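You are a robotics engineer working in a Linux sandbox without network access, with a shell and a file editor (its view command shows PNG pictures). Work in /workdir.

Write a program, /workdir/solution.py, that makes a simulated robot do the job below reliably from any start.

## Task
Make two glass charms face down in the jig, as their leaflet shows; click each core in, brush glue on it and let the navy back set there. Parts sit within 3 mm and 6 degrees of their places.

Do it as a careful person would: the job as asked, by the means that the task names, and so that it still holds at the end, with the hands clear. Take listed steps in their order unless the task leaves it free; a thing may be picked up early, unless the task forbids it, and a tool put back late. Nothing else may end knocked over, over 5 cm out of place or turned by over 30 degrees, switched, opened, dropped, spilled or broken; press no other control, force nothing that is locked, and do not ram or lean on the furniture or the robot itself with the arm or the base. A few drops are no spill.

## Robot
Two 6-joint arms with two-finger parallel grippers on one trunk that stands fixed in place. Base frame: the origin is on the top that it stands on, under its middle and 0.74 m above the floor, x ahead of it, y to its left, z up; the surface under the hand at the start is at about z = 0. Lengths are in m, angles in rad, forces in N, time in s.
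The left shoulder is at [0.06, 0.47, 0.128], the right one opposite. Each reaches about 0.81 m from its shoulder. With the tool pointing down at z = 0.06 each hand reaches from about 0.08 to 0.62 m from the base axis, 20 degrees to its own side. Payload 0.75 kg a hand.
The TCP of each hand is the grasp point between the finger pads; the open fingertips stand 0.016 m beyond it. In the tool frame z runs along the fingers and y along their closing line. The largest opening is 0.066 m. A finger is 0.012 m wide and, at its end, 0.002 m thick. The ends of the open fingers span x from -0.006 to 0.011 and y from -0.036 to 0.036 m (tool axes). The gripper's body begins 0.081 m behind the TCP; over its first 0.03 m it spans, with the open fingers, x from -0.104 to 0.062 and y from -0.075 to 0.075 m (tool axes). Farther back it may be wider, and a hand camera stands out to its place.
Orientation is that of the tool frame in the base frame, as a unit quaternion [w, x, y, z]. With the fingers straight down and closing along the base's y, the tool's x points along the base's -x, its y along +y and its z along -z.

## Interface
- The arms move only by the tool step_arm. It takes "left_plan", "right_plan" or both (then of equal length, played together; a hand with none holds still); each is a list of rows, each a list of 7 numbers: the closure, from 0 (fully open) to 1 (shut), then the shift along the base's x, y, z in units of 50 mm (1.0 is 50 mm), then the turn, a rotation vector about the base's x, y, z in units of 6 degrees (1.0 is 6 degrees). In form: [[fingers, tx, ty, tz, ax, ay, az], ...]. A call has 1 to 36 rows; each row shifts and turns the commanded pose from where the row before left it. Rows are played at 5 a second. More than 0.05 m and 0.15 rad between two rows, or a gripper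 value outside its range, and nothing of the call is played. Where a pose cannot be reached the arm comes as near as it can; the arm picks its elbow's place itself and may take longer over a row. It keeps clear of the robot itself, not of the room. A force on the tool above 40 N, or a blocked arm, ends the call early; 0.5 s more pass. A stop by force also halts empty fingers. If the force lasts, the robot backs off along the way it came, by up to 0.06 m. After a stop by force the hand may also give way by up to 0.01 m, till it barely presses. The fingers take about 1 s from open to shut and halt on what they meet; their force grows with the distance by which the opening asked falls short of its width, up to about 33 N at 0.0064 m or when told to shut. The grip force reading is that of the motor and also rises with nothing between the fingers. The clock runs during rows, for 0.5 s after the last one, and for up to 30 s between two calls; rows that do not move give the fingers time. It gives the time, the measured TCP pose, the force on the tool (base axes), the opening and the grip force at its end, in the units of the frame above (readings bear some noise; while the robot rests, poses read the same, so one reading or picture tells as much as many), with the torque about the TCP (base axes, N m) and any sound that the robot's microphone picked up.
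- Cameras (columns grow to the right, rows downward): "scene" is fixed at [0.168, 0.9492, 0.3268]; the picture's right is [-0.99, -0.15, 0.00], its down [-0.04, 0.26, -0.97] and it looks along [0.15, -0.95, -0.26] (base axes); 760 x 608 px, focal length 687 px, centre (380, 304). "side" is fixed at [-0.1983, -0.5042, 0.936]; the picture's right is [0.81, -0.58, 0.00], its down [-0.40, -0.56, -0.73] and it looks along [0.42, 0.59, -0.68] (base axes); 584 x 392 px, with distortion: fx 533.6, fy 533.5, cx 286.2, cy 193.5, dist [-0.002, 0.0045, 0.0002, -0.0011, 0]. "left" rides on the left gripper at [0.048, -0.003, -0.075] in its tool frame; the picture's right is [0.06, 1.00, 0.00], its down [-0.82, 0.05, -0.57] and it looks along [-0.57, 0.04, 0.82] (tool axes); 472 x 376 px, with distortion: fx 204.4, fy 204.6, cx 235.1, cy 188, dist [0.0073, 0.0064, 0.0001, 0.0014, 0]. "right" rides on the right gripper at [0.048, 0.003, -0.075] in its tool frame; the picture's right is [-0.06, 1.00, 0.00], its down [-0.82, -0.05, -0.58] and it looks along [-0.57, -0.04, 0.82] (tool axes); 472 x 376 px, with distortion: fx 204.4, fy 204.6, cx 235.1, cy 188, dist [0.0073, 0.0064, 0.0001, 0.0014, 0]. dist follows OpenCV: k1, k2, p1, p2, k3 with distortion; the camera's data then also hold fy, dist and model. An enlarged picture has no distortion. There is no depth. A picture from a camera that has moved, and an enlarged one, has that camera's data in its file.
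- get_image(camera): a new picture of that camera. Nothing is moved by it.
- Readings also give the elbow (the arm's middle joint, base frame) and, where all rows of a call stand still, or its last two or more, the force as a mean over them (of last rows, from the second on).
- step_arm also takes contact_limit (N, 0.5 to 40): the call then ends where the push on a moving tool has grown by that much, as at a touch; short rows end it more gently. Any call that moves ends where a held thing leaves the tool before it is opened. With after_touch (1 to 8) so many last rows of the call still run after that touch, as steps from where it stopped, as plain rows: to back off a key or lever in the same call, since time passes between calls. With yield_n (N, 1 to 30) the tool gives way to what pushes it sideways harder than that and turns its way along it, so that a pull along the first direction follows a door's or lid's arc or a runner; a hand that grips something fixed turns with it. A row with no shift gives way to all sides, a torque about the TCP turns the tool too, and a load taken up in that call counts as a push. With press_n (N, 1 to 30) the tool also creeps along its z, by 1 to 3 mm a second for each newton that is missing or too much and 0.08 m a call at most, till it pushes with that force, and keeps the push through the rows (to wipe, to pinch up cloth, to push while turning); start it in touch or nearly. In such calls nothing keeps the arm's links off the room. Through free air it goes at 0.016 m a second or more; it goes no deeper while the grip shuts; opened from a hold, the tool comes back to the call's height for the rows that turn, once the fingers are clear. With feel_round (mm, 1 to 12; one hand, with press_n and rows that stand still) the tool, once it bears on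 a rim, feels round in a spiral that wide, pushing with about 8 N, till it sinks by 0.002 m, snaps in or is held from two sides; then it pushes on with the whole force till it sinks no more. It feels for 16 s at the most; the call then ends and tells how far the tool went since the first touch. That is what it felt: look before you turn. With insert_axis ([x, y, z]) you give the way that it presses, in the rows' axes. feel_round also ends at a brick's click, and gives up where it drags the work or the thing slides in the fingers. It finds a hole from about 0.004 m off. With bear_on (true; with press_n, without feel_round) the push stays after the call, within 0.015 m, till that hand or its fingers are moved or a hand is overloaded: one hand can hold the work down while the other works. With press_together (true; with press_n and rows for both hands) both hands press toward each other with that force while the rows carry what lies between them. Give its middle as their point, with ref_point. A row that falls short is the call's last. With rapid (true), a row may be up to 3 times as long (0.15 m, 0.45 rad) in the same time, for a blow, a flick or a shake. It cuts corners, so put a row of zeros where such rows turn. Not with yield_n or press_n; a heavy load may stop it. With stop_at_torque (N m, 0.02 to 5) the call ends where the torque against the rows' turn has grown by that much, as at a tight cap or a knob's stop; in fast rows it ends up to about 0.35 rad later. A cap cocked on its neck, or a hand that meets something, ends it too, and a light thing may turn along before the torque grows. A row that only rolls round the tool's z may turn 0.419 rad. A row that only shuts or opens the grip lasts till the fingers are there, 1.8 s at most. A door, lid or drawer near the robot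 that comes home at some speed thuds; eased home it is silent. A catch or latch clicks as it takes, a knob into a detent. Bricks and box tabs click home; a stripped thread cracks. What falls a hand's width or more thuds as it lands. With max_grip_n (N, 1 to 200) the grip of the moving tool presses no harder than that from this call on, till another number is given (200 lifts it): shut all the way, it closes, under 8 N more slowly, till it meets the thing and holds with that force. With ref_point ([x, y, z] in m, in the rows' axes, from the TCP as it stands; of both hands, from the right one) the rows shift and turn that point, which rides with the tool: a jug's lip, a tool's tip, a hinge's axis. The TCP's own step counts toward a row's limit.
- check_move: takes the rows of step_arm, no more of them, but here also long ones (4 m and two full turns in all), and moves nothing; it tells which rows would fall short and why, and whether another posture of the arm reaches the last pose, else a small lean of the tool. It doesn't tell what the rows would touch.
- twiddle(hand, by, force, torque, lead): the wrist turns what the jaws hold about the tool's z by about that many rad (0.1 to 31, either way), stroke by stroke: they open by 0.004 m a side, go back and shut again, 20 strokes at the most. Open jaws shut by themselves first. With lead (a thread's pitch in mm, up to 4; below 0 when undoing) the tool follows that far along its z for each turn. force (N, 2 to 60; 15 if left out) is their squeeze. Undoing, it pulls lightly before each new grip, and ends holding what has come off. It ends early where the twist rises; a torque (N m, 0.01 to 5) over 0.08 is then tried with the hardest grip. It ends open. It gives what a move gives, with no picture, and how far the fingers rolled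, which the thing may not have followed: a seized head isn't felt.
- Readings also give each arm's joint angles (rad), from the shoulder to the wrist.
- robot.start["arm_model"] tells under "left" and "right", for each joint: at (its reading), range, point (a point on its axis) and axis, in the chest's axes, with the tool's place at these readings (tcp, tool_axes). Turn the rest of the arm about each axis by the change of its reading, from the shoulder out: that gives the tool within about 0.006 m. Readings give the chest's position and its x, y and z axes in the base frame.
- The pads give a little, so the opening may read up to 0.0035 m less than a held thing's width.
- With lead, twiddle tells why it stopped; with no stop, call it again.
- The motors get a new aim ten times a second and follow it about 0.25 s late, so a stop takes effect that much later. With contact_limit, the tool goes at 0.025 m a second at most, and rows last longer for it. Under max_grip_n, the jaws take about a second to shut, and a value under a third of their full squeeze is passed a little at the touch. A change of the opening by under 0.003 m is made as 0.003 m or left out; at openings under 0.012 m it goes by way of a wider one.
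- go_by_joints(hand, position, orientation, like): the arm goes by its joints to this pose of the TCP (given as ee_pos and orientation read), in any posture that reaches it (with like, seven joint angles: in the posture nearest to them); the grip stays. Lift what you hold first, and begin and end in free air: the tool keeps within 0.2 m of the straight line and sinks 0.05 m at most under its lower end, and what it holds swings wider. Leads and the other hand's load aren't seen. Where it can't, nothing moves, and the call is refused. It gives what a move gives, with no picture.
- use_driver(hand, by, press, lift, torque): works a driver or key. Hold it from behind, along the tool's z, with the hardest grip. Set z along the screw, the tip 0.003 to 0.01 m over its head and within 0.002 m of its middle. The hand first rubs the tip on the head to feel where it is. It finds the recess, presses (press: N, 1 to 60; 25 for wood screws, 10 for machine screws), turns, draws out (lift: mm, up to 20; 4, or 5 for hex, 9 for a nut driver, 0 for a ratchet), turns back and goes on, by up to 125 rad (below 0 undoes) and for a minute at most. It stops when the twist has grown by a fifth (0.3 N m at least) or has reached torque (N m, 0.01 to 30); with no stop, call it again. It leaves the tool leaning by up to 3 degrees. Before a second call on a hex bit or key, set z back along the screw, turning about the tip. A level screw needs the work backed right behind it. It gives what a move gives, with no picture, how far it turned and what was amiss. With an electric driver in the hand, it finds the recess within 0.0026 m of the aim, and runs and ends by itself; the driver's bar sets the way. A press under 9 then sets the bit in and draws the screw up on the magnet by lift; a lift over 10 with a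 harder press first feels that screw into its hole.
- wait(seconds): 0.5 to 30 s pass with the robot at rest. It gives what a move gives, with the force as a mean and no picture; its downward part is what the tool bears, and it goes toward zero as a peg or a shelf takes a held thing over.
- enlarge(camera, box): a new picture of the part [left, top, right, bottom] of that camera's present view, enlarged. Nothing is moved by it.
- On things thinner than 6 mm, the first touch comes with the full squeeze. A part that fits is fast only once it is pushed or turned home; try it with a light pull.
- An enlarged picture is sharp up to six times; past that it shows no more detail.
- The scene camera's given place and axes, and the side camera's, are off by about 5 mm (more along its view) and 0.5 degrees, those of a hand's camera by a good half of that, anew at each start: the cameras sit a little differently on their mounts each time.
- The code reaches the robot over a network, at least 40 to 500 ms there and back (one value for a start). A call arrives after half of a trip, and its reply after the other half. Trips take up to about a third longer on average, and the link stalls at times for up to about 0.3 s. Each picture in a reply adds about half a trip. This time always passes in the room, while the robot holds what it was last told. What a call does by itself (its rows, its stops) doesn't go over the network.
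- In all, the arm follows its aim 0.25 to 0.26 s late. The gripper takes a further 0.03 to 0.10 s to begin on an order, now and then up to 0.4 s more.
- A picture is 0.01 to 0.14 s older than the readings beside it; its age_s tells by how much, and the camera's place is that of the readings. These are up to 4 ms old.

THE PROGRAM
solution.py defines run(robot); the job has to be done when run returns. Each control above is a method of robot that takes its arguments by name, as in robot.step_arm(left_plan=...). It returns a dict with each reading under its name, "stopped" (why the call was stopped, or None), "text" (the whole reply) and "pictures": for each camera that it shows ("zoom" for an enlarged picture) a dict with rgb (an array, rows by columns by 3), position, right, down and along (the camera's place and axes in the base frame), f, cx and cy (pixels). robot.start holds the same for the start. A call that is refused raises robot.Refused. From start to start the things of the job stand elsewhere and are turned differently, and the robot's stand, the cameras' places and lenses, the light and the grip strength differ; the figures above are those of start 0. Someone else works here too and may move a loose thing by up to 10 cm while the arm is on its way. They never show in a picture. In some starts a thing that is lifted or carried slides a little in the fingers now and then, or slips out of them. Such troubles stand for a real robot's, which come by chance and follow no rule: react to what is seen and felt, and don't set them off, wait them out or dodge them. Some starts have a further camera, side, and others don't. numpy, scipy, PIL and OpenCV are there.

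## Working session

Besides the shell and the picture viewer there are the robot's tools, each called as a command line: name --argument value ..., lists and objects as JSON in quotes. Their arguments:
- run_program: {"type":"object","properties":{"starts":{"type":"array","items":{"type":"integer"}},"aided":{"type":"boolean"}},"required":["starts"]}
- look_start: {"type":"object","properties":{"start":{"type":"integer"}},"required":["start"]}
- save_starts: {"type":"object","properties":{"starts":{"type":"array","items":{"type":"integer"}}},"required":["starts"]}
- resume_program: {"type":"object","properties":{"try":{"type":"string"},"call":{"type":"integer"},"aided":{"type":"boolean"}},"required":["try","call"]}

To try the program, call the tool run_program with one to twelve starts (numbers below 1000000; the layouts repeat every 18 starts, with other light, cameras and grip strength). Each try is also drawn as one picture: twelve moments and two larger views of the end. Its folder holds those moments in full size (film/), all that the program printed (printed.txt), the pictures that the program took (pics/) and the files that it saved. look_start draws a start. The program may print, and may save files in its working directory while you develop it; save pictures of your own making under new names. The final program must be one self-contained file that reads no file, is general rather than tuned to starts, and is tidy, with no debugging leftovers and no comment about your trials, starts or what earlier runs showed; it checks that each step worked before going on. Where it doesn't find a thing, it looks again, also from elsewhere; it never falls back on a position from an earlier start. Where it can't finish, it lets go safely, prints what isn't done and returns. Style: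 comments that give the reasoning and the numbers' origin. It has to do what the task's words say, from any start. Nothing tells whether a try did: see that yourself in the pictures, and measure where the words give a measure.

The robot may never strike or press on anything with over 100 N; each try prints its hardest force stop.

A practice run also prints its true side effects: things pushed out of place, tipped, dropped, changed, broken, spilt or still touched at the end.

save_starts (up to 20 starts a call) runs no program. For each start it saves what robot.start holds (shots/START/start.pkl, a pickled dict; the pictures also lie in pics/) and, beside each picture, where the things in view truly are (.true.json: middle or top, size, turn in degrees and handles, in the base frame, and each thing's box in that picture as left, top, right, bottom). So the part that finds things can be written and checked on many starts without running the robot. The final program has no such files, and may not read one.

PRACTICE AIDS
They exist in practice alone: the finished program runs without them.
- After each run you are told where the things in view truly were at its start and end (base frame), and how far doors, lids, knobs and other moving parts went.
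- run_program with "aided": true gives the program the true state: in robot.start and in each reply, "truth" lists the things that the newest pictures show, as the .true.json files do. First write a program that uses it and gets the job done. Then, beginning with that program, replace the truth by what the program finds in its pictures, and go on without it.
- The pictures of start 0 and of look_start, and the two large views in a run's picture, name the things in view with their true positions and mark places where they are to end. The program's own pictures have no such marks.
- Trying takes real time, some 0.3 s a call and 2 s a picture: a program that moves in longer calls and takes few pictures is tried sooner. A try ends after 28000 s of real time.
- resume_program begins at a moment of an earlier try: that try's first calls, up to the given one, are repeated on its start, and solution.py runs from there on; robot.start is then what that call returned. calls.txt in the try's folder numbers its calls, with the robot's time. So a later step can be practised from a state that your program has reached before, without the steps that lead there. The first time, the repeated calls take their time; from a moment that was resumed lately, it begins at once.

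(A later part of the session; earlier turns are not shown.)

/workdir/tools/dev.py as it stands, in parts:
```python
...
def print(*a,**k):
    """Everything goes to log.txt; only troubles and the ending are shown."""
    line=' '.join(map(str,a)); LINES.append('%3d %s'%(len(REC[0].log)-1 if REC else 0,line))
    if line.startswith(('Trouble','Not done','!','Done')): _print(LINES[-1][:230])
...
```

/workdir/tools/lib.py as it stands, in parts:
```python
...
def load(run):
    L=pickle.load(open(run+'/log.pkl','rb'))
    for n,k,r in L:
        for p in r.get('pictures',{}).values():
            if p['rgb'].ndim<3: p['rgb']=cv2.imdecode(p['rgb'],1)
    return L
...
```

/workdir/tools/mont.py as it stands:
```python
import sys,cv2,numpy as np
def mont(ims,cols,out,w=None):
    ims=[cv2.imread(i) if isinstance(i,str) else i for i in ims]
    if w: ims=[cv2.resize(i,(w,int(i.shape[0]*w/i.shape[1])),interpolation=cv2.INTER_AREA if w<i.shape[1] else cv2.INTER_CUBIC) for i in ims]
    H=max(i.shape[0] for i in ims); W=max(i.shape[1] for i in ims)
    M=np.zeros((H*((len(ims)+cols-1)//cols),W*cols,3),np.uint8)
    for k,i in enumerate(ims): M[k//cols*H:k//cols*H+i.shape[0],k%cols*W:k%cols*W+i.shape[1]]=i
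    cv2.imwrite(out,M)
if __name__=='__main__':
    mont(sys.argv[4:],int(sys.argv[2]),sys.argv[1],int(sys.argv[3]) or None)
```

```bash
cd /workdir && sed -n 1,330p src/70_job.py
```

```text
# ---------------------------------------------------------------- the job

class Grasp:
    """How a part is taken: the tool's pose in the part's frame, and the opening to come with.

    The pads' lowest corner reaches `depth` below the part's top.
    """

    def __init__(self, part, yaw, lean, depth, gap):
        R, over = pointing(yaw, lean), max(depth - part.height / 2, min(depth, 2 * MM) / 2)
        self.point, self.gap = grip_point(lean, over), gap
        self.tool = Pose(R, (part.height - depth + over) * Z - R @ self.point)


def ground(part, pose):
    """The place under a loose part, on the top that its lowest point rests on: a board's or the table's."""
    return np.r_[pose.p[:2], BOARD_TOP * (pose.p[2] - part.radius * np.sin(pose.slant) > BOARD_TOP / 2)]


class Job(Bench):
    """The leaflet's steps."""

    def __init__(self, robot):
        super().__init__(robot)
        self.taken_at = None      # the hand's pose when it took what it holds
        self.let_go_at = None     # where the last part left the fingers
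        self.swing = 0            # how far the preferred heading of the hand is turned (degrees)

    def steps(self):
        """Each step is done for both charms before the next, as on the leaflet."""
        steps = [("finding the things", self.prepare)]
        for part in (BEZEL, GLASS, PICTURE, CORE, BACK):
            if part is BACK:
                steps += [(f"gluing the {SIDE_NAMES[side]} core", self.glue, side) for side in SIDES]
                steps.append(("putting the brush back", self.return_brush))
            for side in SIDES:
                steps.append((f"laying the {SIDE_NAMES[side]} {part.name}", self.add, part, side))
                if part is CORE:
                    steps.append((f"clicking the {SIDE_NAMES[side]} core in", self.click, side))
        return steps + [("letting the glue set", self.let_set)]

    def carry_out(self):
        steps = self.steps()
        try:
            while steps:
                self.persist(*steps[0][1:])
                steps.pop(0)
                note("state", self)  # dev
            print("Done: both charms are made.")
        except Trouble as trouble:
            print(f"Not done, because {trouble}: {', '.join(step[0] for step in steps)}.")
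            self.give_up()

    def give_up(self):
        """Puts what is held back where it came from, and gets the hand out of the way."""
        arm = self.arm
        try:
            if self.brush:
                self.persist(self.return_brush)
            elif self.held:
                self.hover(self.taken_at.shifted(HOVER * Z))
                arm.come_down(self.taken_at.p + 1 * MM * Z - arm.hand.p)
        except Trouble as trouble:
            print(f"What is held can't be put back: {trouble}.")
        for move in (lambda: arm.open(min(arm.gap + 8 * MM, arm.OPEN), 1), lambda: arm.rise(0.1)):
            try:
                move()
            except Trouble as trouble:
                print(f"On leaving, {trouble}.")

    def persist(self, step, *arguments):
        """Does a step; after a trouble it finds its bearings again and starts the step anew."""
        trouble = None
        # Each further attempt prefers another heading, so that it doesn't fail in the same way.
        for self.swing in (0, 0, 35, -35, 0, 60):
            try:
                if trouble:
                    self.recover(trouble)
                return step(*arguments)
            except Lost:
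                raise
            except Trouble as error:
                trouble = error
                print(f"Trouble: {trouble}.")
                note("trouble", self)  # dev
                if isinstance(trouble, Dropped):
                    self.brush = None
                    if self.held:
                        self.note_release()
        raise trouble

    def note_release(self):
        """What has left the fingers near its nest counts as laid till a look shows otherwise."""
        (part, side), held = self.held
        pose, self.held = self.arm.hand @ held, None
        self.let_go_at = flat(*pose.p[:2], 0, pose.yaw)
        if np.linalg.norm((pose.p - self.nest(side).p)[:2]) < 0.07:
            self.stacks[side].append(part)
            self.unsure.discard((part, side))
        else:
            self.lying[part, side] = self.let_go_at

    def recover(self, trouble):
        if not (self.held or self.brush) and self.arm.closure == 1:
            self.arm.open(min(self.arm.gap + 8 * MM, self.arm.OPEN), 1)
        if self.arm.hand.p[2] < 0.07:
            self.arm.rise(HOVER)
        if isinstance(trouble, Missing):
            self.find_boards_again()

    # -------- taking a part

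    def choose(self, part, side, pose):
        """The easiest grasp that works both where the part lies and over its nest, or None."""
        there = self.obstacles(but=(part, side))
        if clearance(there, (pose @ part.points) + 2 * MM * Z) < 0.5 * MM:
            return None     # it lies under something
        # The fingers come down aslant, and a touch is enough to tip a disc off its stand.
        here = self.obstacles(but=(part, side), spare=6)
        depths, spare_height = [part.height / 2 + 2 * MM], 0
        if part is BEZEL:
            here.append(Block(pose @ flat(31 * MM, 0, 0), (5, 0), 7, 8))    # its tab
            depths = [5 * MM, 3.5 * MM]
        elif part is CORE:
            # It is thick enough to be pinched off a bare top, with the fingertips nearly touching that.
            depths, spare_height = depths + [2.2 * MM], 1.5 * MM
        width, nest = 2 * part.radius, self.nest(side)
        for elbow in (0.9, 0.7):
            for level_depth in depths:
                for yaw, lean in self.orientations(nest.p, self.swing):
                    # Leaning pads end in a corner, off which a thin disc would roll.
                    depth = level_depth + 4 * MM * abs(np.sin(lean)) * (part is not BEZEL)
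                    place = nest.shifted((2 * MM if part is BEZEL else BEZEL_HEIGHT + 1 * MM + depth - part.height) * Z)
                    for spare in (13 * MM, 7 * MM):
                        grasp = Grasp(part, yaw - nest.yaw, lean, depth, width + spare)
                        if (self.possible(pose.shifted(spare_height * Z) @ grasp.tool, grasp.gap, here, 1.5 * MM, elbow)
                                and self.possible(place @ grasp.tool, width + 6 * MM, there, 0.7 * MM, elbow)):
                            return grasp
        return None

    def fingertip_pose(self, places, obstacles, margin):
        """An orientation in which the shut fingers can get to all these places, or None."""
        for yaw, lean in self.orientations(places[0]):
            R = pointing(yaw, lean)
            tip = grip_point(lean, 0) if lean else FINGERTIPS
            if all(self.possible(Pose(R, place - R @ tip), 0, obstacles, margin) for place in places):
                return R, tip
        return None

    def pulls(self, side):
        """Ways to draw a bezel to a free place, the roomiest and shortest first: the fingertips' places and its end."""
        pose, fixtures, obstacles = self.lying[BEZEL, side], self.fixtures(), self.obstacles(but=(BEZEL, side))
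        start, ring, found = ground(BEZEL, pose), BEZEL_RADIUS * spokes(24), []
        for distance, direction, beside in product(np.arange(25, 101, 15) * MM, spokes(32), (0, -5 * MM, 5 * MM)):
            line = start + beside * np.cross(Z, direction)
            end = flat(*(line + distance * direction), pose.yaw)
            # The round bezel slides off what it only grazes. It has to end on the same level.
            swept = np.linspace(start + 5 * MM * direction, end.p, 8)[:, None] + ring + 10 * MM * Z
            graze = max(1 * MM - clearance(fixtures, swept), 0)
            if graze > 4 * MM or max(clearance(fixtures, point) for point in end @ (0.6 * ring[::3])) > 1 * MM:
                continue
            # The fingers cross the bezel's hole before they meet its wall, at half its height.
            way = np.linspace(line, end.p + 14 * MM * direction, int(distance / (7 * MM)) + 3) + 4 * MM * Z
            # Its tab swings on the way, and nothing may be lifted along with it afterwards.
            room = clearance(obstacles, end @ (BEZEL.points * [1, 1, 0] + 12 * MM * Z))
            tight = max(12 * MM - room, 0) + max(15 * MM - clearance(obstacles, way + 11 * MM * Z), 0)
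            if clearance(obstacles, end @ (BEZEL.points * [1.1, 1.1, 0.5] + 4 * MM * Z)) > 2 * MM:
                found.append((distance + 2 * abs(beside) + 10 * graze + 10 * tight, way, end))
        return [pull[1:] for pull in sorted(found, key=lambda pull: pull[0])]

    def pull_clear(self, side):
        """Draws a bezel that can't be taken where it lies to a free place, with the shut fingertips inside it."""
        arm, obstacles = self.arm, self.obstacles(but=(BEZEL, side))
        for way, end in self.pulls(side):
            tool = self.fingertip_pose(way, obstacles, 3.5 * MM) or self.fingertip_pose(way, obstacles, 1.5 * MM)
            if tool and self.choose(BEZEL, side, end):
                break
        else:
            raise Lost(f"the {SIDE_NAMES[side]} bezel can't be reached")
        (R, tip), direction = tool, unit(way[-1] - way[0])
        print("  pull", way[0] * 1e3, way[-1] * 1e3, "lean", round(180 - Pose(R).slant / DEG), "yaw", round(np.arctan2(-R[0, 1], R[1, 1]) / DEG))  # dev
        arm.shut(10)
        self.hover(Pose(R, way[0] + HOVER * Z - R @ tip))
        arm.settle(tip, way[0], np.array([1.5, 1.5, 1]) * MM)
        self.unsure.add((BEZEL, side))
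        arm.depart(way[1] - arm.hand @ tip)
        print("   at", (arm.hand @ tip - way[1]) * 1e3)  # dev
        # Short legs, each from where the last one truly ended, keep the fingertips off the ground.
        for place in way[2:]:
            arm.shift((place - arm.hand @ tip, 3))
            print("   at", (arm.hand @ tip - place) * 1e3)  # dev
        self.lying[BEZEL, side] = end.shifted((arm.hand @ tip - way[-1]) * [1, 1, 0])
        arm.shift((-8 * MM * direction, 2))
        arm.rise(HOVER)
        self.find_boards_again()     # a board is easily drawn along

    def slide(self, start, way, twist=0, obstacles=None):
        """Sets both fingertips lightly on a disc's top, leads it through these shifts and turns it.

        Returns the shift that was made.
        """
        arm, start = self.arm, start + 3 * MM * Z
        tool = self.fingertip_pose([start, *(start + way)], obstacles or self.obstacles(), 1 * MM)
        if tool is None:
            raise Lost("there is no room to slide a disc")
        R, tip = tool
        arm.open(18 * MM, 4)
        self.hover(Pose(R, start + 20 * MM * Z - R @ tip))
        arm.settle(tip, start, np.ones(3) * 1.2 * MM)
        arm.shift((np.zeros(3), 8), press_n=3)
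        first = arm.hand
        print("  slide from", (arm.hand @ tip - start) * 1e3, "by", way[-1] * 1e3, round(twist / DEG))  # dev
        # The joints first give by some millimetres, so it goes on till the readings show the move.
        for by, share in [(by, 1) for by in way[:-1]] + [(way[-1], 0.8)] * 8:
            left = (by - (arm.hand @ tip - first @ tip)) * [1, 1, 0]
            angle = twist - turn_between(first.R, arm.hand.R)[2]
            if left @ unit(by) > 0.7 * MM or np.linalg.norm(left) > 2 * MM or (twist and abs(angle) > 1 * DEG):
                shares = np.linspace(0, share, 5 + int(np.linalg.norm(left) / 0.01 + abs(angle) / 0.1))
                arm.play([flat(*(s * left), s * angle) for s in shares], press_n=3)
                print("   slid", (arm.hand @ tip - first @ tip - by) * 1e3, round(turn_between(first.R, arm.hand.R)[2] / DEG, 1))  # dev
        moved = (arm.hand @ tip - first @ tip) * [1, 1, 0]
        arm.rise(HOVER)
        return moved

    def sight(self, part, side, tool, width=0.08, doubt=spread(2.5, 0.7, 0.7)):
        """Hovers over the tool's pose for a part and looks where the part lies exactly."""
        guess = self.lying[part, side]
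        if self.arm.closure:
            self.arm.open(rows=2)
        self.hover(tool.shifted(HOVER * Z))
        view = self.arm.look(guess.p, width)
        fit = Fit([view], part.outline, guess, doubt)
        note("fits", fit)  # dev
        print(part.name, side, (fit.pose.p - guess.p) * 1e3, round(fit.support, 2), "yaw", round(np.arctan2(-tool.R[0, 1], tool.R[1, 1]) / DEG), "lean", round(-np.arcsin(tool.R[2, 0]) / DEG))  # dev
        self.unsure.add((part, side))
        if fit.support < 0.68:
            raise Trouble(f"the {SIDE_NAMES[side]} {part.name} isn't where it was")
        self.lying[part, side] = fit.pose
        return view, fit.pose

    def grip(self, part, side, narrower=0):
        """Shuts the fingers on a part and lifts it. The pads give by about 1 mm."""
        arm = self.arm
        arm.shut(part.force)
        if not -3 * MM - narrower < arm.gap - 2 * part.radius < 1 * MM:
            raise Trouble(f"the fingers didn't close on the {part.name}")
        held = arm.hand.inverse() @ self.lying.pop((part, side))
        held.p[1] = 0       # the fingers centre it
        self.held, self.taken_at = ((part, side), held), arm.hand
        arm.rise(HOVER)

    def fetch(self, part, side):
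        for _ in range(3):
            if (part, side) in self.unsure:
                self.search(part, side)
            grasp = self.choose(part, side, self.lying[part, side])
            if grasp:
                break
            # Only what lies on a board or on the table can be drawn elsewhere.
            if clearance(self.fixed()[1:], self.lying[part, side].p * [1, 1, 0] + 5 * MM * Z) < 0:
                break
            if part in (PICTURE, BACK):
                return self.fetch_over_edge(part, side)
            if part is BEZEL:
                self.pull_clear(side)
        if not grasp:
            raise Lost(f"the {SIDE_NAMES[side]} {part.name} can't be taken where it lies")
        view, pose = self.sight(part, side, self.lying[part, side] @ grasp.tool)
        if part is BACK and self.flowers is None:
            self.flowers = read_print(view, pose)
        self.arm.open(grasp.gap, 1)
        miss = self.arm.settle(grasp.point, pose @ grasp.tool @ grasp.point, np.array([1, 1, 0.6]) * MM)
        note("pick", miss)  # dev
        self.grip(part, side)

    def fetch_over_edge(self, part, side):
        """A card can't be pinched off a bare top, so it is slid part way over the top's edge.

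        With its middle 2.8 mm inside, the fingers pass just outside the edge and hold it some
        4 mm beside its widest place. From 7 mm on they would squeeze it out.
        """
        arm, key = self.arm, (part, side)
        pose, gap, inside = self.lying[key], 2 * part.radius + 9 * MM, 2.8 * MM
        start, pinch = ground(part, pose), Pose(pointing(np.pi, 0), np.array([-6.8, 0, -3]) * MM) @ Pose(p=-FINGERTIPS)
        ledges, obstacles = self.find_ledges(start), self.obstacles(but=key)
        # On a board it passes under the other discs; on the table it may have to shove a board aside.
        firm, beside_fingers = (self.fixtures(), obstacles) if start[2] else (self.fixed(), self.fixed())
        routes = Routes(start, part.radius, firm, obstacles)
        for ledge in sorted(ledges, key=lambda ledge: routes.effort(ledge @ (15 * MM * X))):
            over_nest = self.nest(side) @ flat(*ledge @ (inside * X), pose.yaw).inverse() @ ledge @ pinch
            if self.possible(ledge @ pinch, gap, obstacles, 0.3 * MM, 0.6) and arm.angles(over_nest) is not None:
                break
        else:
            raise Lost(f"the {SIDE_NAMES[side]} {part.name} can't be taken where it lies")
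        way = routes.way(ledge @ (15 * MM * X)) - start
        self.unsure.add(key)
        for attempt in range(5):
            # The fingertips press on the half that stays on the top.
            moved = self.slide(pose @ (part.height * Z) + 7 * MM * ledge.R[:, 0], way, 0, beside_fingers)
            self.lying[key] = flat(*(pose.p + moved)[:2], start[2], pose.yaw)
            if attempt == 0 and not start[2]:
                self.find_boards_again()
            view, pose = self.sight(part, side, (ledge @ pinch).shifted(10 * MM * ledge.R[:, 0]), 0.11, spread(5, 0.7, 0.3))
            edge = Fit([view], ledge_outline(BOARD_BORDER if start[2] else TABLE_BORDER), ledge @ Pose(p=(ledge.inverse() @ pose.p) * Y),
                       np.array([2 * MM, 1e-6, 1e-6, 1e-6, 1e-6, 1 * DEG]), ledge.R)
            note("fits", edge)  # dev
            if edge.support < 0.6:
                raise Trouble("the edge isn't seen clearly")
            ledge = edge.pose
            way = np.array([ledge @ (inside * X) - pose.p]) * [1, 1, 0]
            print("  edge", (ledge.inverse() @ pose.p) * 1e3, round(edge.support, 2))  # dev
            if 0 < (ledge.inverse() @ pose.p)[0] < inside + 1 * MM:
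                break
        else:
            raise Trouble(f"the {part.name} doesn't come to lie over the edge")
        self.lying[key] = flat(*pose.p[:2], start[2], pose.yaw)
        arm.open(gap, 1)
        miss = arm.settle(FINGERTIPS, ledge @ pinch @ FINGERTIPS + 5 * MM * Z, np.array([0.55, 0.55, 1]) * MM)
        arm.shift(((miss[2] - 4.5 * MM) * Z, 8))
        note("pick", miss)  # dev
        self.grip(part, side, 3 * MM)

    # -------- laying it

    def fit_held(self, view):
        """The held part's pose in a picture, or None. It can slide and rock between the pads, but not across them."""
        (part, side), held = self.held
        hand = self.arm.hand
```

```bash
cd /workdir && sed -n 330,600p src/70_job.py; cat src/80_run.py; cat exp/flip.py exp/rest.py tools/dev.py mk.sh
```

```text
        hand = self.arm.hand
        fit, wide = (Fit([view], part.outline, hand @ held, np.array(
            [slide * MM, 0.15 * MM, 0.7 * slide * MM, 0.3 * DEG, rock * DEG, 1e-6]), hand.R, part.contrast)
            for slide, rock in ((1.2, 2), (4, 10)))
        if wide.support > fit.support + 0.1:
            fit = wide
        new = hand.inverse() @ fit.pose
        note("held", (new.p - held.p), turn_between(held.R, new.R), fit.support)  # dev
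        note("fits", fit)  # dev
        if fit.support < 0.4:
            raise Trouble(f"the {part.name} isn't seen between the fingers")
        # What is seen through the glass can pass for its edge, so a poor fit isn't believed.
        if fit.support < (0.77 if part is GLASS else 0.65):
            return None
        self.held = ((part, side), new)
        return fit.pose

    def sight_nest(self, view, side):
        """Where a picture shows a nest, or the bezel on it. This takes out the arm's last errors."""
        jig = Fit([view], lambda eye: jig_outline(eye, not self.stacks[side]), self.jig, spread(0.8, 0.6, 0))
        if jig.support < 0.55:
            note("fits", jig)  # dev
            raise Trouble("the jig isn't seen clearly")
        nest = self.nest(side, jig.pose)
        if not self.stacks[side]:
            return nest
        bezel = Fit([view], rim_outline, nest, spread(0.6, 0, 0))
        note("nest", jig.pose.p - self.jig.p, jig.support, nest.inverse() @ bezel.pose.p, bezel.support)  # dev
        return bezel.pose

    def aim(self, part, side):
        """Hovers beside the nest, where one picture shows both it and the held part."""
        arm, nest = self.arm, self.nest(side)
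        # Each further look has something else behind the part.
        for beside in np.array([0, 15, -15]) * MM:
            tool = nest @ self.held[1].inverse()
            ahead = unit(tool.R[:, 0] * [-1, -1, 0])
            self.hover(tool.shifted(40 * MM * Z + 30 * MM * ahead + beside * np.cross(Z, ahead)))
            view = arm.look(nest @ (20 * MM * Z) + 12 * MM * ahead, 0.1)
            seen, place = self.fit_held(view), self.sight_nest(view, side)
            if seen is None:
                continue
            # A round thing can roll a little as the fingers close. A bezel's tab needs a wider picture.
            pose = self.find_turn(part, [arm.look(seen.p, 0.1) if part is BEZEL else view], seen, 20)
            if pose is None or arm.angles(nest @ pose.inverse() @ arm.hand) is None:
                pose = seen
            if part is BEZEL: note("pic")  # dev
            if part in (BEZEL, BACK): print("  tab", round(wrap(pose.yaw - seen.yaw) / DEG))  # dev
            self.held = (self.held[0], arm.hand.inverse() @ pose)
            if np.linalg.norm(turn_between(pose.R, place.R)) < 3 * DEG:
                break
        return place

    def lay(self, part, side):
        arm, place = self.arm, self.aim(part, side)
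        middle = self.held[1].p
        if part is BEZEL:
            # It is centred just over the pins and then lowered between them.
            miss = arm.settle(middle, place.p + 6.5 * MM * Z, np.array([0.55, 0.55, 1]) * MM)
            arm.shift((-4 * MM * Z, 8))
        else:
            # The fingertips stay just over the bezel, whose mouth catches a disc within 1.1 mm.
            under = -((finger_points(arm.gap) - middle) @ arm.hand.R[2]).min()
            miss = arm.settle(middle, place.p + (BEZEL_HEIGHT + 1.8 * MM + max(under, 0)) * Z,
                              np.array([0.35, 0.35, 1] if part is GLASS else [0.45, 0.45, 1]) * MM)
        note("lay", miss)  # dev
        arm.open(2 * part.radius + 7 * MM, 1)
        self.note_release()
        arm.rise(HOVER)

    def take_back(self, part, side, why):
        """Counts a part that was taken to be in place as a loose one again."""
        self.stacks[side].pop()
        self.lying[part, side] = self.let_go_at
        self.unsure.add((part, side))
        raise Trouble(f"the {SIDE_NAMES[side]} {part.name} {why}")

    def inspect_bezel(self, side):
        nest = self.nest(side)
        view = self.look_at(nest.p + 5 * MM * Z, 0.09)
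        fit = Fit([view], BEZEL.outline, nest, spread(1.5, 1, 3))
        note("fits", fit)  # dev
        pose = self.find_turn(BEZEL, [view], fit.pose)
        note("inspect", "bezel", side, fit.pose.R, fit.pose.p, wrap((pose or nest).yaw - nest.yaw), fit.support)  # dev
        print("   bezel at", (nest.inverse() @ fit.pose.p) * 1e3, round(fit.pose.slant / DEG))  # dev
        # Resting on a pin it would slant by 8 degrees.
        if fit.support < 0.65 or pose is None or pose.slant > 4.5 * DEG or np.linalg.norm(pose.p - nest.p) > 3 * MM:
            self.take_back(BEZEL, side, "isn't down between the pins")
        if abs(wrap(pose.yaw - nest.yaw)) > 3.5 * DEG:
            self.take_back(BEZEL, side, "lies askew")

    def inspect_disc(self, disc, side):
        """Looks whether a disc lies level in the bezel's middle; if not, draws it there."""
        view = self.look_at(self.nest(side).p + 5 * MM * Z, 0.09)
        bezel = self.sight_nest(view, side)
        pose = fit_in_bezel(view, disc, bezel)
        pose = pose and self.find_turn(disc, [view], pose)
        if pose is None:
            self.take_back(disc, side, "isn't in the bezel")
        off, twist = (pose.p - bezel.p) * [1, 1, 0], wrap(bezel.yaw - pose.yaw) * (disc is BACK)
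        note("inspect", disc.name, side, bezel.R, bezel.p, twist, 0)  # dev
        print("   disc at", off * 1e3, round(pose.slant / DEG))  # dev
        # The bezel leaves the others 1.1 mm of play; the back lies on top and may be 3 mm off.
        if pose.slant < 2 * DEG and np.linalg.norm(off) < (2.5 if disc is BACK else 1.5) * MM and abs(twist) < 4.5 * DEG:
            return
        if disc is GLASS:
            raise Lost(f"the {SIDE_NAMES[side]} glass is wedged in its bezel")
        # One that hangs is drawn on against the far wall, so that it drops in.
        by = -off - 3.2 * MM * unit(off) * (disc is not BACK)
        touch = pose @ (disc.height * Z) + min(np.linalg.norm(by), 5 * MM) * unit(off) / 2 * (pose.slant > 2 * DEG)
        self.slide(touch, np.array([by]), twist)
        raise Trouble(f"the {SIDE_NAMES[side]} {disc.name} didn't lie right")

    def add(self, part, side):
        if part not in self.stacks[side]:
            if not self.held:
                self.fetch(part, side)
            self.lay(part, side)
        if part is BEZEL:
            self.inspect_bezel(side)
        else:
            self.inspect_disc(part, side)

    def click(self, side):
        """Presses the core's middle with the shut fingers, harder and harder, till it snaps in."""
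        arm, top = self.arm, self.nest(side) @ ((CORE.seat + CORE.height) * Z)
        R, tip = self.fingertip_pose([top + 2 * MM * Z], self.obstacles(), 1 * MM)
        arm.shut(30)
        self.hover(Pose(R, top + 20 * MM * Z - R @ tip))
        arm.settle(tip, top + 2 * MM * Z, np.ones(3) * 1.5 * MM)
        snaps = arm.snaps
        for force in (5, 10, 18, 24, 30):
            arm.shift((np.zeros(3), 5), press_n=force)
            if arm.snaps > snaps:
                break
        print("  click", force, (arm.hand @ tip - top) * 1e3)  # dev
        arm.shift((50 * MM * Z, 4))
        if arm.snaps == snaps:
            raise Trouble(f"the {SIDE_NAMES[side]} core didn't click")

    # -------- the glue

    def sight_holder(self, width):
        guess = self.boards[-1] @ BRUSH_ON_BOARD
        view = self.arm.look(guess @ (55 * MM * Z), width)
        holder = Fit([view], holder_outline, guess, spread(2.5, 0.5, 0.2))
        print("  holder", (holder.pose.p - guess.p) * 1e3, round(holder.support, 2))  # dev
        if holder.support < 0.55:
            note("fits", holder)  # dev
            raise Missing("the brush's holder isn't where it was")
        return view, holder.pose

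    def sight_standing_brush(self):
        view, holder = self.sight_holder(0.135)
        brush = Fit([view], standing_brush_outline, holder, spread(0.7, 0.3, 2))
        note("fits", brush)  # dev
        print("  standing", round(brush.support, 2), round(brush.pose.slant / DEG))  # dev
        if brush.support < 0.55:
            raise Trouble("the brush isn't in its holder")
        return brush.pose

    def take_brush(self):
        """The brush is held like a pen, at 30 degrees to the fingers, so that the camera sees its tip."""
        arm, holder = self.arm, self.boards[-1] @ BRUSH_ON_BOARD
        R = pointing(arm.outward(holder.p), 30 * DEG)
        point, ahead = np.array([3, 0, 4]) * MM, unit(R[:, 2] * [1, 1, 0])
        arm.open(50 * MM, 2)
        self.hover(Pose(R, holder @ (95 * MM * Z) - R @ point - 40 * MM * ahead))
        brush = self.sight_standing_brush()
        arm.shift((40 * MM * ahead, 4))
        arm.settle(point, brush @ (BRUSH_GRIP * Z), np.ones(3) * 1.5 * MM)
        arm.shut(20)
        if not -3 * MM < arm.gap - 2 * BRUSH_RADIUS < 1 * MM:
            raise Trouble("the fingers didn't close on the brush")
        self.brush, self.taken_at = arm.hand.inverse() @ brush, arm.hand
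        self.brush.p[1] = 0
        arm.rise(50 * MM)

    def fit_brush(self, view):
        """Finds the held brush in a picture: it can slide along itself and rock between the pads."""
        hand, grip = self.arm.hand, Pose(p=BRUSH_GRIP * Z)
        guess = hand @ self.brush @ grip
        along = guess.R[:, 2]
        across = unit(np.cross(hand.R[:, 1], along))
        axes = np.stack([across, np.cross(along, across), along], 1)
        for slide, rock in ((1.5, 2), (5, 8)):
            fit = Fit([view], lambda eye: held_brush_outline(grip @ eye).placed(grip.inverse()), guess,
                      np.array([0.3 * slide * MM, 0.15 * MM, slide * MM, 0.3 * DEG, rock * DEG, 1e-6]), axes)
            if fit.support > 0.7:
                break
        new = hand.inverse() @ fit.pose @ grip.inverse()
        print("  brush tip moved", (new @ (BRUSH_TIP * Z) - self.brush @ (BRUSH_TIP * Z)) * 1e3, round(fit.support, 2))  # dev
        note("fits", fit)  # dev
        if fit.support < 0.5:
            raise Trouble("the brush isn't seen between the fingers")
        self.brush = new

    def glue(self, side):
        """Three strokes across the core, well inside its edge; the glue shows as white on gold."""
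        if self.brush is None:
            self.take_brush()
        arm, core = self.arm, self.nest(side) @ (BACK.seat * Z)
        heading = arm.outward(core)
        away, sideways, _ = turn(Z * heading).T
        R = pointing(heading, 27 * DEG)
        above = Pose(R, core + 22 * MM * Z - R @ (self.brush @ (BRUSH_TIP * Z)))
        self.hover(above)
        before = arm.look(core + 18 * MM * Z, 0.11)
        self.fit_brush(before)
        tip, core = self.brush @ (BRUSH_TIP * Z), self.sight_nest(before, side) @ (BACK.seat * Z)
        # Sideways strokes take the first joint only, so the tip keeps its height.
        for offset, length in ((7.5, 13), (0, 19), (-7.5, 13)):
            # The glue takes from 3 mm away, so it begins before the stroke does, and the tip is
            # brought into line well above.
            start = core + (offset * away + (length / 2 - 2) * sideways) * MM
            arm.settle(tip, start + 13 * MM * Z, np.array([2.5, 2.5, 3]) * MM)
            miss = arm.settle(tip, start + 1 * MM * Z, np.array([2, 2, 1]) * MM)
            arm.shift((-length * MM * sideways, 10))
            note("stroke", miss, arm.hand @ tip - core)  # dev
            arm.rise(15 * MM)
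        self.hover(above)
        after = arm.look(core + 18 * MM * Z, 0.11)
        note("pic")  # dev
        face = core + np.sqrt(np.linspace(0.02, 1, 30))[:, None, None] * 15 * MM * spokes(60)
        paler = tones_at(before, face)[0][..., 2] - tones_at(after, face)[0][..., 2] > 0.15
        print("  glued", round(paler.mean(), 2))  # dev
        if paler.mean() < 0.05:
            raise Trouble(f"no glue is seen on the {SIDE_NAMES[side]} core")

    def return_brush(self):
        arm, holder = self.arm, self.boards[-1] @ BRUSH_ON_BOARD
        if self.brush:
            R = pointing(arm.outward(holder.p), 30 * DEG)
            for _ in range(3):
                upright = np.cross(R @ self.brush.R[:, 2], Z)
                R = turn(upright) @ R
                self.hover(Pose(R, holder @ ((HOLDER_TOP + 12 * MM) * Z) - R @ (self.brush @ (BRUSH_TIP * Z))))
                view, holder = self.sight_holder(0.14)
                self.fit_brush(view)
                if (arm.hand @ self.brush).slant < 4 * DEG:
                    break
            # The thin end goes in freely; the handle's shoulder has 1.4 mm of play in the hole.
            shoulder = self.brush @ (40 * MM * Z)
            miss = arm.settle(shoulder, holder @ ((HOLDER_TOP + 4 * MM) * Z), np.array([0.8, 0.8, 2]) * MM)
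            arm.shift(((miss[2] - 7 * MM) * Z, 10))
            arm.open(50 * MM, 1)
            self.brush = None
            arm.shift((20 * MM * Z - 45 * MM * unit(arm.hand.R[:, 2] * [1, 1, 0]), 5))
        self.sight_standing_brush()

    def let_set(self):
        """The hand goes well clear and the glue gets 90 s, twice what it needs."""
        self.go(Pose(pointing(0, 0), self.jig.p + [-0.05, 0.05, 0.2]))
        for _ in range(3):
            self.robot.wait(seconds=30)


def run(robot):
    Job(robot).carry_out()
def experiment(robot):
    J=resumed(robot); arm=J.arm
    if arm.hand.p[2]<.06: arm.rise(HOVER)
    edge=J.find_ledges(np.zeros(3))[0]; inward=edge.R[:,0]
    def see(key,tag):
        arm.look(arm.hand@FINGERTIPS,.08); note('pic'); T=[t for t in robot.log[-1][2]['truth'] if key in t['name']]
        if not T: print('!',tag,'unseen'); return
        t=min(T,key=lambda t:np.linalg.norm(np.array(t['centre'])-arm.hand@FINGERTIPS))
        print('!',key,tag,'tilt',t['tilt'],'off',((np.array(t['centre'])-arm.hand@FINGERTIPS)*1e3).round(),'tip',(edge.inverse()@(arm.hand@FINGERTIPS)*1e3).round(),'gap %.1f'%(arm.gap*1e3))
    for part,key in PARTS:
        side=1; J.fetch(part,side); mid=J.held[1]@(part.height/2*Z); see(key,'held')
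        try:
            R=pointing(edge.yaw+np.pi,0); at=edge@(np.array([-12,0,10])*MM)
            J.hover(Pose(R,at+HOVER*Z-R@mid)); arm.settle(mid,at,np.ones(3)*1.5*MM)
            arm.shift((-15*MM*Z,10)); see(key,'down')
            arm.shift((-12*MM*Z+2*MM*inward,10)); see(key,'down2')
            arm.shift((-15*MM*inward,3),(60*MM*Z,3)); 
            R=pointing(edge.yaw,0); at=edge@(np.array([-24,0,9])*MM)
            J.hover(Pose(R,at+HOVER*Z-R@mid)); arm.settle(mid,at,np.ones(3)*1.5*MM); see(key,'turned')
            arm.depart(6*MM*inward)
            for x in range(-12,25,6):
                arm.shift((edge@(np.array([x,0,9])*MM)-arm.hand@mid,3))
                if x in(0,24): see(key,'in%d'%x)
            arm.rise(HOVER)
            stand=J.stand(part,side); R=pointing(arm.outward(stand.p),0)
            J.hover(Pose(R,stand.p+HOVER*Z-R@mid)); arm.settle(mid,stand.p+14*MM*Z,np.ones(3)*1.2*MM)
            arm.shift((-12*MM*Z,10)); see(key,'stand'); arm.open(45*MM,1); J.held=None; J.lying[part,side]=stand; arm.rise(HOVER); arm.open(); see(key,'end')
        except Trouble as t: print('!',t); J.held=None; arm.open(); arm.rise(HOVER)
def experiment(robot):
    J=resumed(robot); steps=J.steps()[1:]
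    first=next(i for i,s in enumerate(steps) if s[0]==FIRST); J.steps=lambda:steps[first:first+COUNT]
    if J.arm.hand.p[2]<.06: J.arm.rise(HOVER)
    J.carry_out()


import pickle, time, traceback
np.set_printoptions(linewidth=200,suppress=True,precision=2)
class Rec:
    def __init__(s,robot): s._r=robot; s.start=robot.start; s.Refused=robot.Refused; s.log=[('start',{},robot.start)]; s.notes=[]
    def __getattr__(s,name):
        def f(**k):
            r=getattr(s._r,name)(**k); s.log.append((name,k,r)); return r
        return f
    def save(s):
        out=[]
        for n,k,r in s.log:
            r=dict(r); r['pictures']={c:{**p,'rgb':cv2.imencode('.png',np.asarray(p['rgb']))[1]} for c,p in r.get('pictures',{}).items() if n!='start' or c=='left'}; out.append((n,k,r))
        pickle.dump(out,open('log.pkl','wb')); pickle.dump(s.notes,open('notes.pkl','wb'))
REC=[]; _print=print; LINES=[]
def print(*a,**k):
    """Everything goes to log.txt; only troubles and the ending are shown."""
    line=' '.join(map(str,a)); LINES.append('%3d %s'%(len(REC[0].log)-1 if REC else 0,line))
    if line.startswith(('Trouble','Not done','!','Done')): _print(LINES[-1][:230])
def run(robot):
    rec=Rec(robot); REC[:]=[rec]; LINES[:]=[]
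    try: experiment(rec)
    except Exception: print('!',traceback.format_exc()[-200:]); LINES.append(traceback.format_exc())
    finally: rec.save(); open('log.txt','w').write('\n'.join(LINES)+'\n')
def state_of(J):
    P=lambda p:None if p is None else (p.R.tolist(),p.p.tolist())
    return dict(cal=next(n for n in REC[0].notes if n[0]=='cal')[1].tolist(),jig=P(J.jig),leaflet=P(J.leaflet),boards={s:P(b) for s,b in J.boards.items()},call=len(REC[0].log)-1,
        lying={(k[0].name,k[1]):P(p) for k,p in J.lying.items()},unsure=[(k[0].name,k[1]) for k in J.unsure],stacks={s:len(v) for s,v in J.stacks.items()},closure=J.arm.closure,slack=J.arm.slack.tolist(),
        held=J.held and ((J.held[0][0].name,J.held[0][1]),P(J.held[1])),flowers=None if J.flowers is None else J.flowers.round(5).tolist(),brush=P(J.brush),taken=P(J.taken_at),letgo=P(J.let_go_at))
def truth_text(T): return ' '.join('%s(%d,%d y%d t%d z%d)'%(t['name'][:3],round(t['centre'][0]*1e3),round(t['centre'][1]*1e3),t['yaw'],t['tilt'],round(t['foot_top_z'][1]*1e3)) for t in T)
def note(tag,*a):
    rec=REC[0]; i=len(rec.log)-1
    if tag=='cal': rec.notes.append((tag,)+a); print('cal',a[0]*1e3)
    elif tag in('state','trouble'):
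        if any(n[0]=='cal' for n in rec.notes): rec.notes.append(('state',state_of(a[0])))
    elif tag=='fits':
        rec.notes.append((i,tag,[(m.view.pixels(f.pose.inverse()@c,m.points),f.on_edge[-len(m.points):]) for f in a if hasattr(f,'on_edge') for m,c in zip(f.matches[-1:],f.cameras[-1:])]))
    else:
        rec.notes.append((i,tag)+a)
        if tag in('pick','lay','stroke'): print('  ',tag,*[x*1e3 for x in a])
        if tag=='held': print('   held',a[0]*1e3,round(a[1][1]/DEG,1),round(a[2],2))
        if tag=='nest': print('   nest',a[0]*1e3,round(a[1],2),a[2][:2]*1e3,round(a[3],2))
        if tag=='inspect':
            print('   inspect tab',round(a[4]/DEG),round(a[5],2),'TRUE',truth_text([t for t in rec.log[-1][2].get('truth',[]) if np.hypot(*(np.array(t['centre'])-a[3])[:2])<.025]))
def tell(name):
    print('   T',truth_text([t for t in REC[0].log[-1][2].get('truth',[]) if name in t['name']]))
def restore(J,S):
    P=lambda p:None if p is None else Pose(np.array(p[0]),p[1]); parts={p.name:p for p in [BEZEL]+DISCS}
    J.arm.model.set(np.array(S['cal'])); J.arm.closure=S['closure']; J.arm.slack=np.array(S['slack'])
    J.jig=P(S['jig']); J.leaflet=P(S['leaflet']); J.boards={s:P(b) for s,b in S['boards'].items()}
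    J.stacks={s:([BEZEL]+DISCS)[:n] for s,n in S['stacks'].items()}
    J.lying={(parts[k[0]],k[1]):P(p) for k,p in S['lying'].items()}; J.unsure={(parts[k[0]],k[1]) for k in S['unsure']}
    J.held=S['held'] and ((parts[S['held'][0][0]],S['held'][0][1]),P(S['held'][1])); J.brush=P(S['brush']); J.flowers=S.get('flowers') and np.array(S['flowers']); J.taken_at=P(S['taken']); J.let_go_at=P(S.get('letgo'))
#!/bin/bash
# usage: mk.sh exp/file.py   -> solution.py = src + dev wrapper + experiment
cd /workdir; cat src/[1-8]*.py tools/dev.py "$@" > solution.py; python -m py_compile solution.py && echo built
```

```bash
cd /workdir && ls runs | tail -20; cat runs/056*/log.txt | grep '!' | head -60; cat tools/see.py tools/lib.py tools/ed.py tools/mkres.py
```

```text
051_start12
052_start16
052_start4
052_start6
052_start7
053_start4
054_start4
055_start18
055_start19
055_start20
055_start21
055_start22
055_start23
055_start24
055_start25
055_start26
055_start27
055_start28
055_start29
056_start20
 12 ! picture held tilt 1 off [4. 2. 2.] tip [360. 127.  55.] gap 37.4
 19 ! picture down tilt 26 off [ 5. -1.  1.] tip [-12.  -0.  -7.] gap 37.4
 21 ! picture down2 tilt 48 off [ 6. -1.  2.] tip [-11.  -1. -20.] gap 37.4
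 28 ! picture turned tilt 49 off [ 4. -0.  2.] tip [-23.  -0.   6.] gap 37.4
 33 ! picture in0 tilt 87 off [ 5. -1.  1.] tip [0. 1. 7.] gap 37.4
 38 ! picture in24 tilt 156 off [ 4. -0.  2.] tip [24. -0.  6.] gap 37.4
 46 ! picture stand tilt 174 off [4. 2. 3.] tip [360. 127.  17.] gap 37.4
 50 ! picture end tilt 180 off [  5.   3. -34.] tip [359. 126.  53.] gap 65.9
 60 ! glass held tilt 1 off [ 4.  1. -0.] tip [269. 185.  55.] gap 37.4
 67 ! glass down tilt 30 off [ 5.  0. -1.] tip [-11.  -0.  -7.] gap 37.4
 69 ! glass down2 tilt 50 off [ 7.  0. -0.] tip [-11.  -0. -19.] gap 37.4
 76 ! glass turned tilt 51 off [ 4. -1. -1.] tip [-25.   0.   7.] gap 37.4
 81 ! glass in0 tilt 90 off [ 3. -1.  1.] tip [-1. -0.  7.] gap 37.4
 86 ! glass in24 tilt 159 off [ 5. -0.  4.] tip [24. -0.  6.] gap 37.2
 94 ! glass stand tilt 170 off [4. 1. 5.] tip [271. 185.  19.] gap 37.2
 98 ! glass end tilt 180 off [  4.   2. -33.] tip [270. 185.  54.] gap 65.9
108 ! inked held tilt 0 off [4. 2. 1.] tip [349. 196.  54.] gap 37.4
115 ! inked down tilt 27 off [ 5. -1.  1.] tip [-12.  -1.  -6.] gap 37.4
117 ! inked down2 tilt 50 off [ 5. -1.  1.] tip [-11.  -0. -19.] gap 37.4
124 ! inked turned tilt 50 off [ 5. -1.  1.] tip [-25.  -0.   7.] gap 37.4
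129 ! inked in0 tilt 87 off [ 5. -0. -1.] tip [-1.  0.  7.] gap 37.2
134 ! inked in24 tilt 163 off [ 3. -0.  1.] tip [23. -0.  6.] gap 37.2
142 ! inked stand tilt 176 off [1. 2. 1.] tip [350. 197.  19.] gap 37.2
146 ! inked end tilt 180 off [  2.   2. -33.] tip [349. 197.  53.] gap 65.9
156 ! navy held tilt 0 off [4. 2. 3.] tip [430. 137.  49.] gap 37.4
163 ! navy down tilt 23 off [ 6. -0.  3.] tip [-13.  -1.  -8.] gap 37.4
165 ! navy down2 tilt 47 off [ 6. -0.  3.] tip [-12.   0. -19.] gap 37.4
172 ! navy turned tilt 48 off [ 5. -0.  2.] tip [-25.  -0.   6.] gap 37.4
177 ! navy in0 tilt 90 off [ 5. -1.  3.] tip [0. 1. 6.] gap 37.4
182 ! navy in24 tilt 155 off [ 4. -1.  3.] tip [24.  0.  5.] gap 37.4
190 ! navy stand tilt 168 off [4. 2. 4.] tip [431. 137.  17.] gap 37.2
194 ! navy end tilt 180 off [  5.   3. -30.] tip [429. 136.  49.] gap 65.9
from lib import *
# usage: see.py run [cols] [slice or call numbers]  : noted pictures with overlays
run=sys.argv[1]; cols=int(sys.argv[2]) if len(sys.argv)>2 else 5
log=load('runs/'+run); N={n[0]:n for n in notes('runs/'+run)}; ims=[]
I=[i for i,(n,k,r) in enumerate(log) if i and r.get('pictures') and i in N]
if len(sys.argv)>3: I=eval('I['+sys.argv[3]+']') if ':' in sys.argv[3] else [int(i) for i in sys.argv[3].split(',') if log[int(i)][2].get('pictures')]
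w=min(944,1760//cols)
for i in I:
    im=list(log[i][2]['pictures'].values())[0]['rgb'][:,:,::-1]; k=w/im.shape[1]; im=cv2.resize(im,None,fx=k,fy=k,interpolation=cv2.INTER_AREA if k<1 else cv2.INTER_CUBIC); n=N.get(i,(i,''))
    if n[1]=='fits':
        for uv,ok in n[2]:
            for u,o in list(zip((uv+.5)*k-.5,ok))[::1 if k>1 else 2]: cv2.circle(im,tuple((u*16).round().astype(int).tolist()),14,(255,0,255) if o else (255,255,0),-1,cv2.LINE_AA,4)
    cv2.putText(im,f'{i} {n[1] if n[1]!="fits" else ""}',(5,22),0,.7,(0,0,255),2); ims.append(im)
mont(ims,cols,'view/a.png')
import glob,pickle,sys,os
sys.path.insert(0,'/workdir/tools')
from mont import mont
for _f in sorted(glob.glob('/workdir/src/[1-8]*.py')): exec(compile(open(_f).read(),_f,'exec'))
np.set_printoptions(linewidth=200,suppress=True,precision=2)
def load(run):
    L=pickle.load(open(run+'/log.pkl','rb'))
    for n,k,r in L:
        for p in r.get('pictures',{}).values():
            if p['rgb'].ndim<3: p['rgb']=cv2.imdecode(p['rgb'],1)
    return L
def notes(run): return pickle.load(open(run+'/notes.pkl','rb'))
class Replay:
    def __init__(s,log): s.log=log; s.start=log[0][2]; s.i=0; s.Refused=Exception
    def __getattr__(s,name):
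        def f(**k):
            s.i+=1; n,_,r=s.log[s.i]; assert n==name,(s.i,n,name); return r
        return f
def rgb_of(m,wb=True):
    t=m.tones.copy()
    if wb: t[...,1:]-=np.median(t[m.seen][:,1:],0)
    L,a,b=np.moveaxis(t,-1,0); g=L-(a-b)/3; return np.ascontiguousarray((np.exp(np.stack([g-b,g,g+a],-1))*150-8).clip(0,255).astype(np.uint8)*m.seen[...,None])
def views_of(log,model):
    out=[]; last=log[0][2]
    for i,(n,k,r) in enumerate(log[1:],1):
        if 'left_ee_pos' in r: last=r
        if k.get('camera')=='left':
            v=View(list(r['pictures'].values())[0],model,np.array(last['left_joint angles'])[model.chain.used],last['left_finger_gap']); v.i=i; v.kind=n; v.raw=list(r['pictures'].values())[0]['rgb']; out.append(v)
    return out
def paint(v,items,k=1):
    im=cv2.resize(v.rgb.astype(np.uint8)[:,:,::-1],None,fx=k,fy=k,interpolation=cv2.INTER_CUBIC)
    for uv,col in items:
        for u in (np.reshape(uv,(-1,2))+.5)*k-.5:
            if np.abs(u).max()<5000: cv2.circle(im,tuple((u*16).round().astype(int).tolist()),14,col,-1,cv2.LINE_AA,4)
    return im
def setup(run):
    """log, model, jig, dict call->view"""
    log=load('runs/'+run); N=notes('runs/'+run); c=next(n for n in N if n[0]=='cal'); m=Model(log[0][2]); m.set(c[1])
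    return log,m,Pose(c[2],c[3]),{v.i:v for v in views_of(log,m)}
_d=open('/workdir/tools/dev.py').read(); exec(_d[_d.index('def restore'):])
def job_of(run,call=None):
    """A Job with the knowledge of the last state note at or before that call."""
    log,m,jig,V=setup(run); SS=[n[1] for n in notes('runs/'+run) if n[0]=='state']; S=SS[0] if call is None else [s for s in SS if s['call']<=call][-1]
    J=Job(Replay(log)); restore(J,S); J.robot.i=S['call']
    last=[r for n,k,r in log[:S['call']+1] if 'left_ee_pos' in r][-1]; J.arm.take(last)
    return J,log,V
def sub(f,a,b,n=1):
    s=open(f).read(); assert s.count(a)>=1,(f,a); open(f,'w').write(s.replace(a,b) if n==0 else s.replace(a,b,n))
def between(f,a,b,new):
    s=open(f).read(); i=s.index(a); j=s.index(b,i) if b else len(s); open(f,'w').write(s[:i]+new+s[j:])
CORE,SHAPES,FIND,ARM,ROOM,BENCH,JOB=['/workdir/src/'+f+'.py' for f in '10_core 20_shapes 30_find 40_arm 50_room 60_bench 70_job'.split()]
# usage: mkres.py run call exp.py : solution.py that resumes with the knowledge of the last state note at or before that call
from lib import *
run=sys.argv[1]; call=int(sys.argv[2]); log=load('runs/'+run); N=notes('runs/'+run); st=log[0][2]
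SS=[n[1] for n in N if n[0]=='state']; print('states at',[s['call'] for s in SS])
S=[s for s in SS if s['call']<=call][-1]
pic={k:(np.asarray(v).tolist() if k!='rgb' else None) for k,v in st['pictures']['left'].items()}
head={'arm_model':st['arm_model'],'chest position':st['chest position'],'pictures':{'left':pic}}
txt=f'''
STATE={S!r}
HEAD={head!r}
def resumed(robot):
    HEAD['pictures']['left']['rgb']=np.zeros((376,472,3),np.uint8)
    r=robot.start if 'left_ee_pos' in robot.start else robot._r.wait(seconds=.5)
    robot.start={{**r,**HEAD}}; robot.log[0]=('start',{{}},robot.start)
    J=Job(robot); restore(J,STATE)
    robot.notes+=[('cal',np.array(STATE['cal']),J.jig.R,J.jig.p)]
    return J
'''
open('exp/_head.py','w').write(txt); os.system('./mk.sh exp/_head.py '+' '.join(sys.argv[3:]))
print('resume at call',S['call'],S['stacks'])
```

```bash
cd /workdir && grep -n -A25 'Trouble' runs/055_start27/log.txt | head -60; echo; grep -n -A25 'Trouble' runs/055_start18/log.txt | head -60
```

```text
20:102 Trouble: the held thing has left the fingers.
21-106    nest [ 0.02  0.44 -0.02] 0.87 [0.08 0.33] 0.91
22-106    in bezel 0.44 0.44
23:106 Trouble: the left glass isn't in the bezel.
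24-110   examine glass [313.61 174.78  12.92] 26 0.33 [0.23 0.23 0.06 0.07]
25-122 board 1 [-0.53  0.48  0.  ] 0
26-122 board -1 [0.04 0.16 0.  ] 0
27-124   ring [292.52 111.31   3.  ] 0.7
28-128   examine glass [291.69 118.75   5.19] 2 0.82 [0.14 0.57 0.06 0.43]
29-128   ring [396.82 114.81   3.  ] 0.64
30-132   examine glass [397.66 114.9    1.26] 0 0.94 [-0.01 -0.    0.02  0.59]
31-132 Not done, because the left glass can't be taken where it lies: laying the left glass, laying the right glass, laying the left picture, laying the right picture, laying the left core, clicking the left core in, laying the right core, clicking the right core in, gluing the left core, gluing the right core, putting the brush back, laying the left back, laying the right back, letting the glue set.
32-134 ! time 258

40:163 Trouble: the held thing has left the fingers.
41-168    nest [0.17 0.21 0.52] 0.87 [-0.06 -0.23] 0.93
42-168    in bezel 1.0 1.0
43:168 Trouble: the left picture isn't in the bezel.
44-172   examine picture [343.24 203.02  24.01] 1 0.97 [0.16 0.15 0.03 0.52]
45-184 board 1 [-0.04  0.14  0.  ] 0
46-184 board -1 [0.22 0.09 0.  ] 0
47-186   ring [397.13 161.95   3.  ] 0.79
48-190   examine picture [397.33 164.2    3.28] 23 1.0 [0.19 0.16 0.12 0.18]
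49-192   table edge [-49. 236.   0.] -1 0.82
50-200   slide from [1.1  0.38 0.55] by [-431.33   71.53    0.  ] 0
51-201    slid [-1.13  1.98 -1.91] 0.0
52-202    slid [-1.86  1.78 -8.08] 0.3
53-203    slid [ 1.77  0.26 -8.03] -0.1
54-204    slid [ 1.8   1.96 -8.37] 0.1
55-205    slid [ 0.21 -0.68 -8.35] 0.1
56-206    slid [-0.38 -0.07 -8.2 ] 0.1
57-207    slid [-0.11 -0.57 -8.36] 0.1
58-208    slid [ 1.78  0.34 -8.43] 0.0
59-209    slid [ 4.93  1.73 -8.55] 0.0
60-210    slid [ 6.73  1.84 -8.28] 0.6
61-211    slid [ 0.9  -1.79 -8.33] 0.4
62-212    slid [ 0.04 -1.5  -8.58] -0.0
63-213    slid [-2.37 -1.78 -8.62] -0.2
64-214    slid [-1.61 -2.27 -8.43] -0.7
65-215    slid [-1.65 -3.17 -8.52] -0.9
66-216    slid [-3.25 -1.85 -8.41] 0.1
67-217    slid [ 0.38 -1.   -8.39] 0.1
68-218    slid [ 1.53  0.57 -8.36] 0.1
--
100:265 Trouble: the left picture isn't where it was.
101-270   examine picture [-28.76 234.77  12.24] 13 0.17 [0.08 0.09 0.01 0.02]
102-283 board 1 [-0.07  0.11  0.  ] 0
103-283 board -1 [-1.12  0.84 -0.  ] -2
104-285   ring [-55.53 295.69  11.  ] 0.19
105-287   ring [222.3 298.   20. ] 0.29
106-289   ring [192.9 187.5  20. ] 0.29
107-291   ring [232.1 383.3  11. ] 0.58
108-295   examine picture [235.16 378.47  -7.52] 2 1.0 [0.52 0.46 0.04 0.11]
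109-297   table edge [-49. 236.   0.] -1 0.83
110-297 Not done, because there is no room to slide a disc: laying the left picture, laying the right picture, laying the left core, clicking the left core in, laying the right core, clicking the right core in, gluing the left core, gluing the right core, putting the brush back, laying the left back, laying the right back, letting the glue set.
111-299 ! time 678
```

```bash
cd /workdir && cat > /tmp/v.py <<'E'
from lib import *
log=load('runs/056_start20')
I=[i for i,(n,k,r) in enumerate(log) if i and r.get('pictures')]
print(I)
ims=[]
for i in [5,50,53,98,101,146,149,194]:
    j=min(I,key=lambda x:abs(x-i)); im=list(log[j][2]['pictures'].values())[0]['rgb'][:,:,::-1].copy(); cv2.putText(im,str(j),(5,22),0,.7,(0,0,255),2); ims.append(im)
mont(ims,4,'view/a.png')
E
PYTHONPATH=tools python /tmp/v.py
```

```text
Traceback (most recent call last):
  File "/tmp/v.py", line 1, in <module>
    from lib import *
  File "/workdir/tools/lib.py", line 3, in <module>
    from mont import mont
  File "/workdir/tools/mont.py", line 1, in <module>
    import sys,cv2,numpy as np
ModuleNotFoundError: No module named 'cv2'
```

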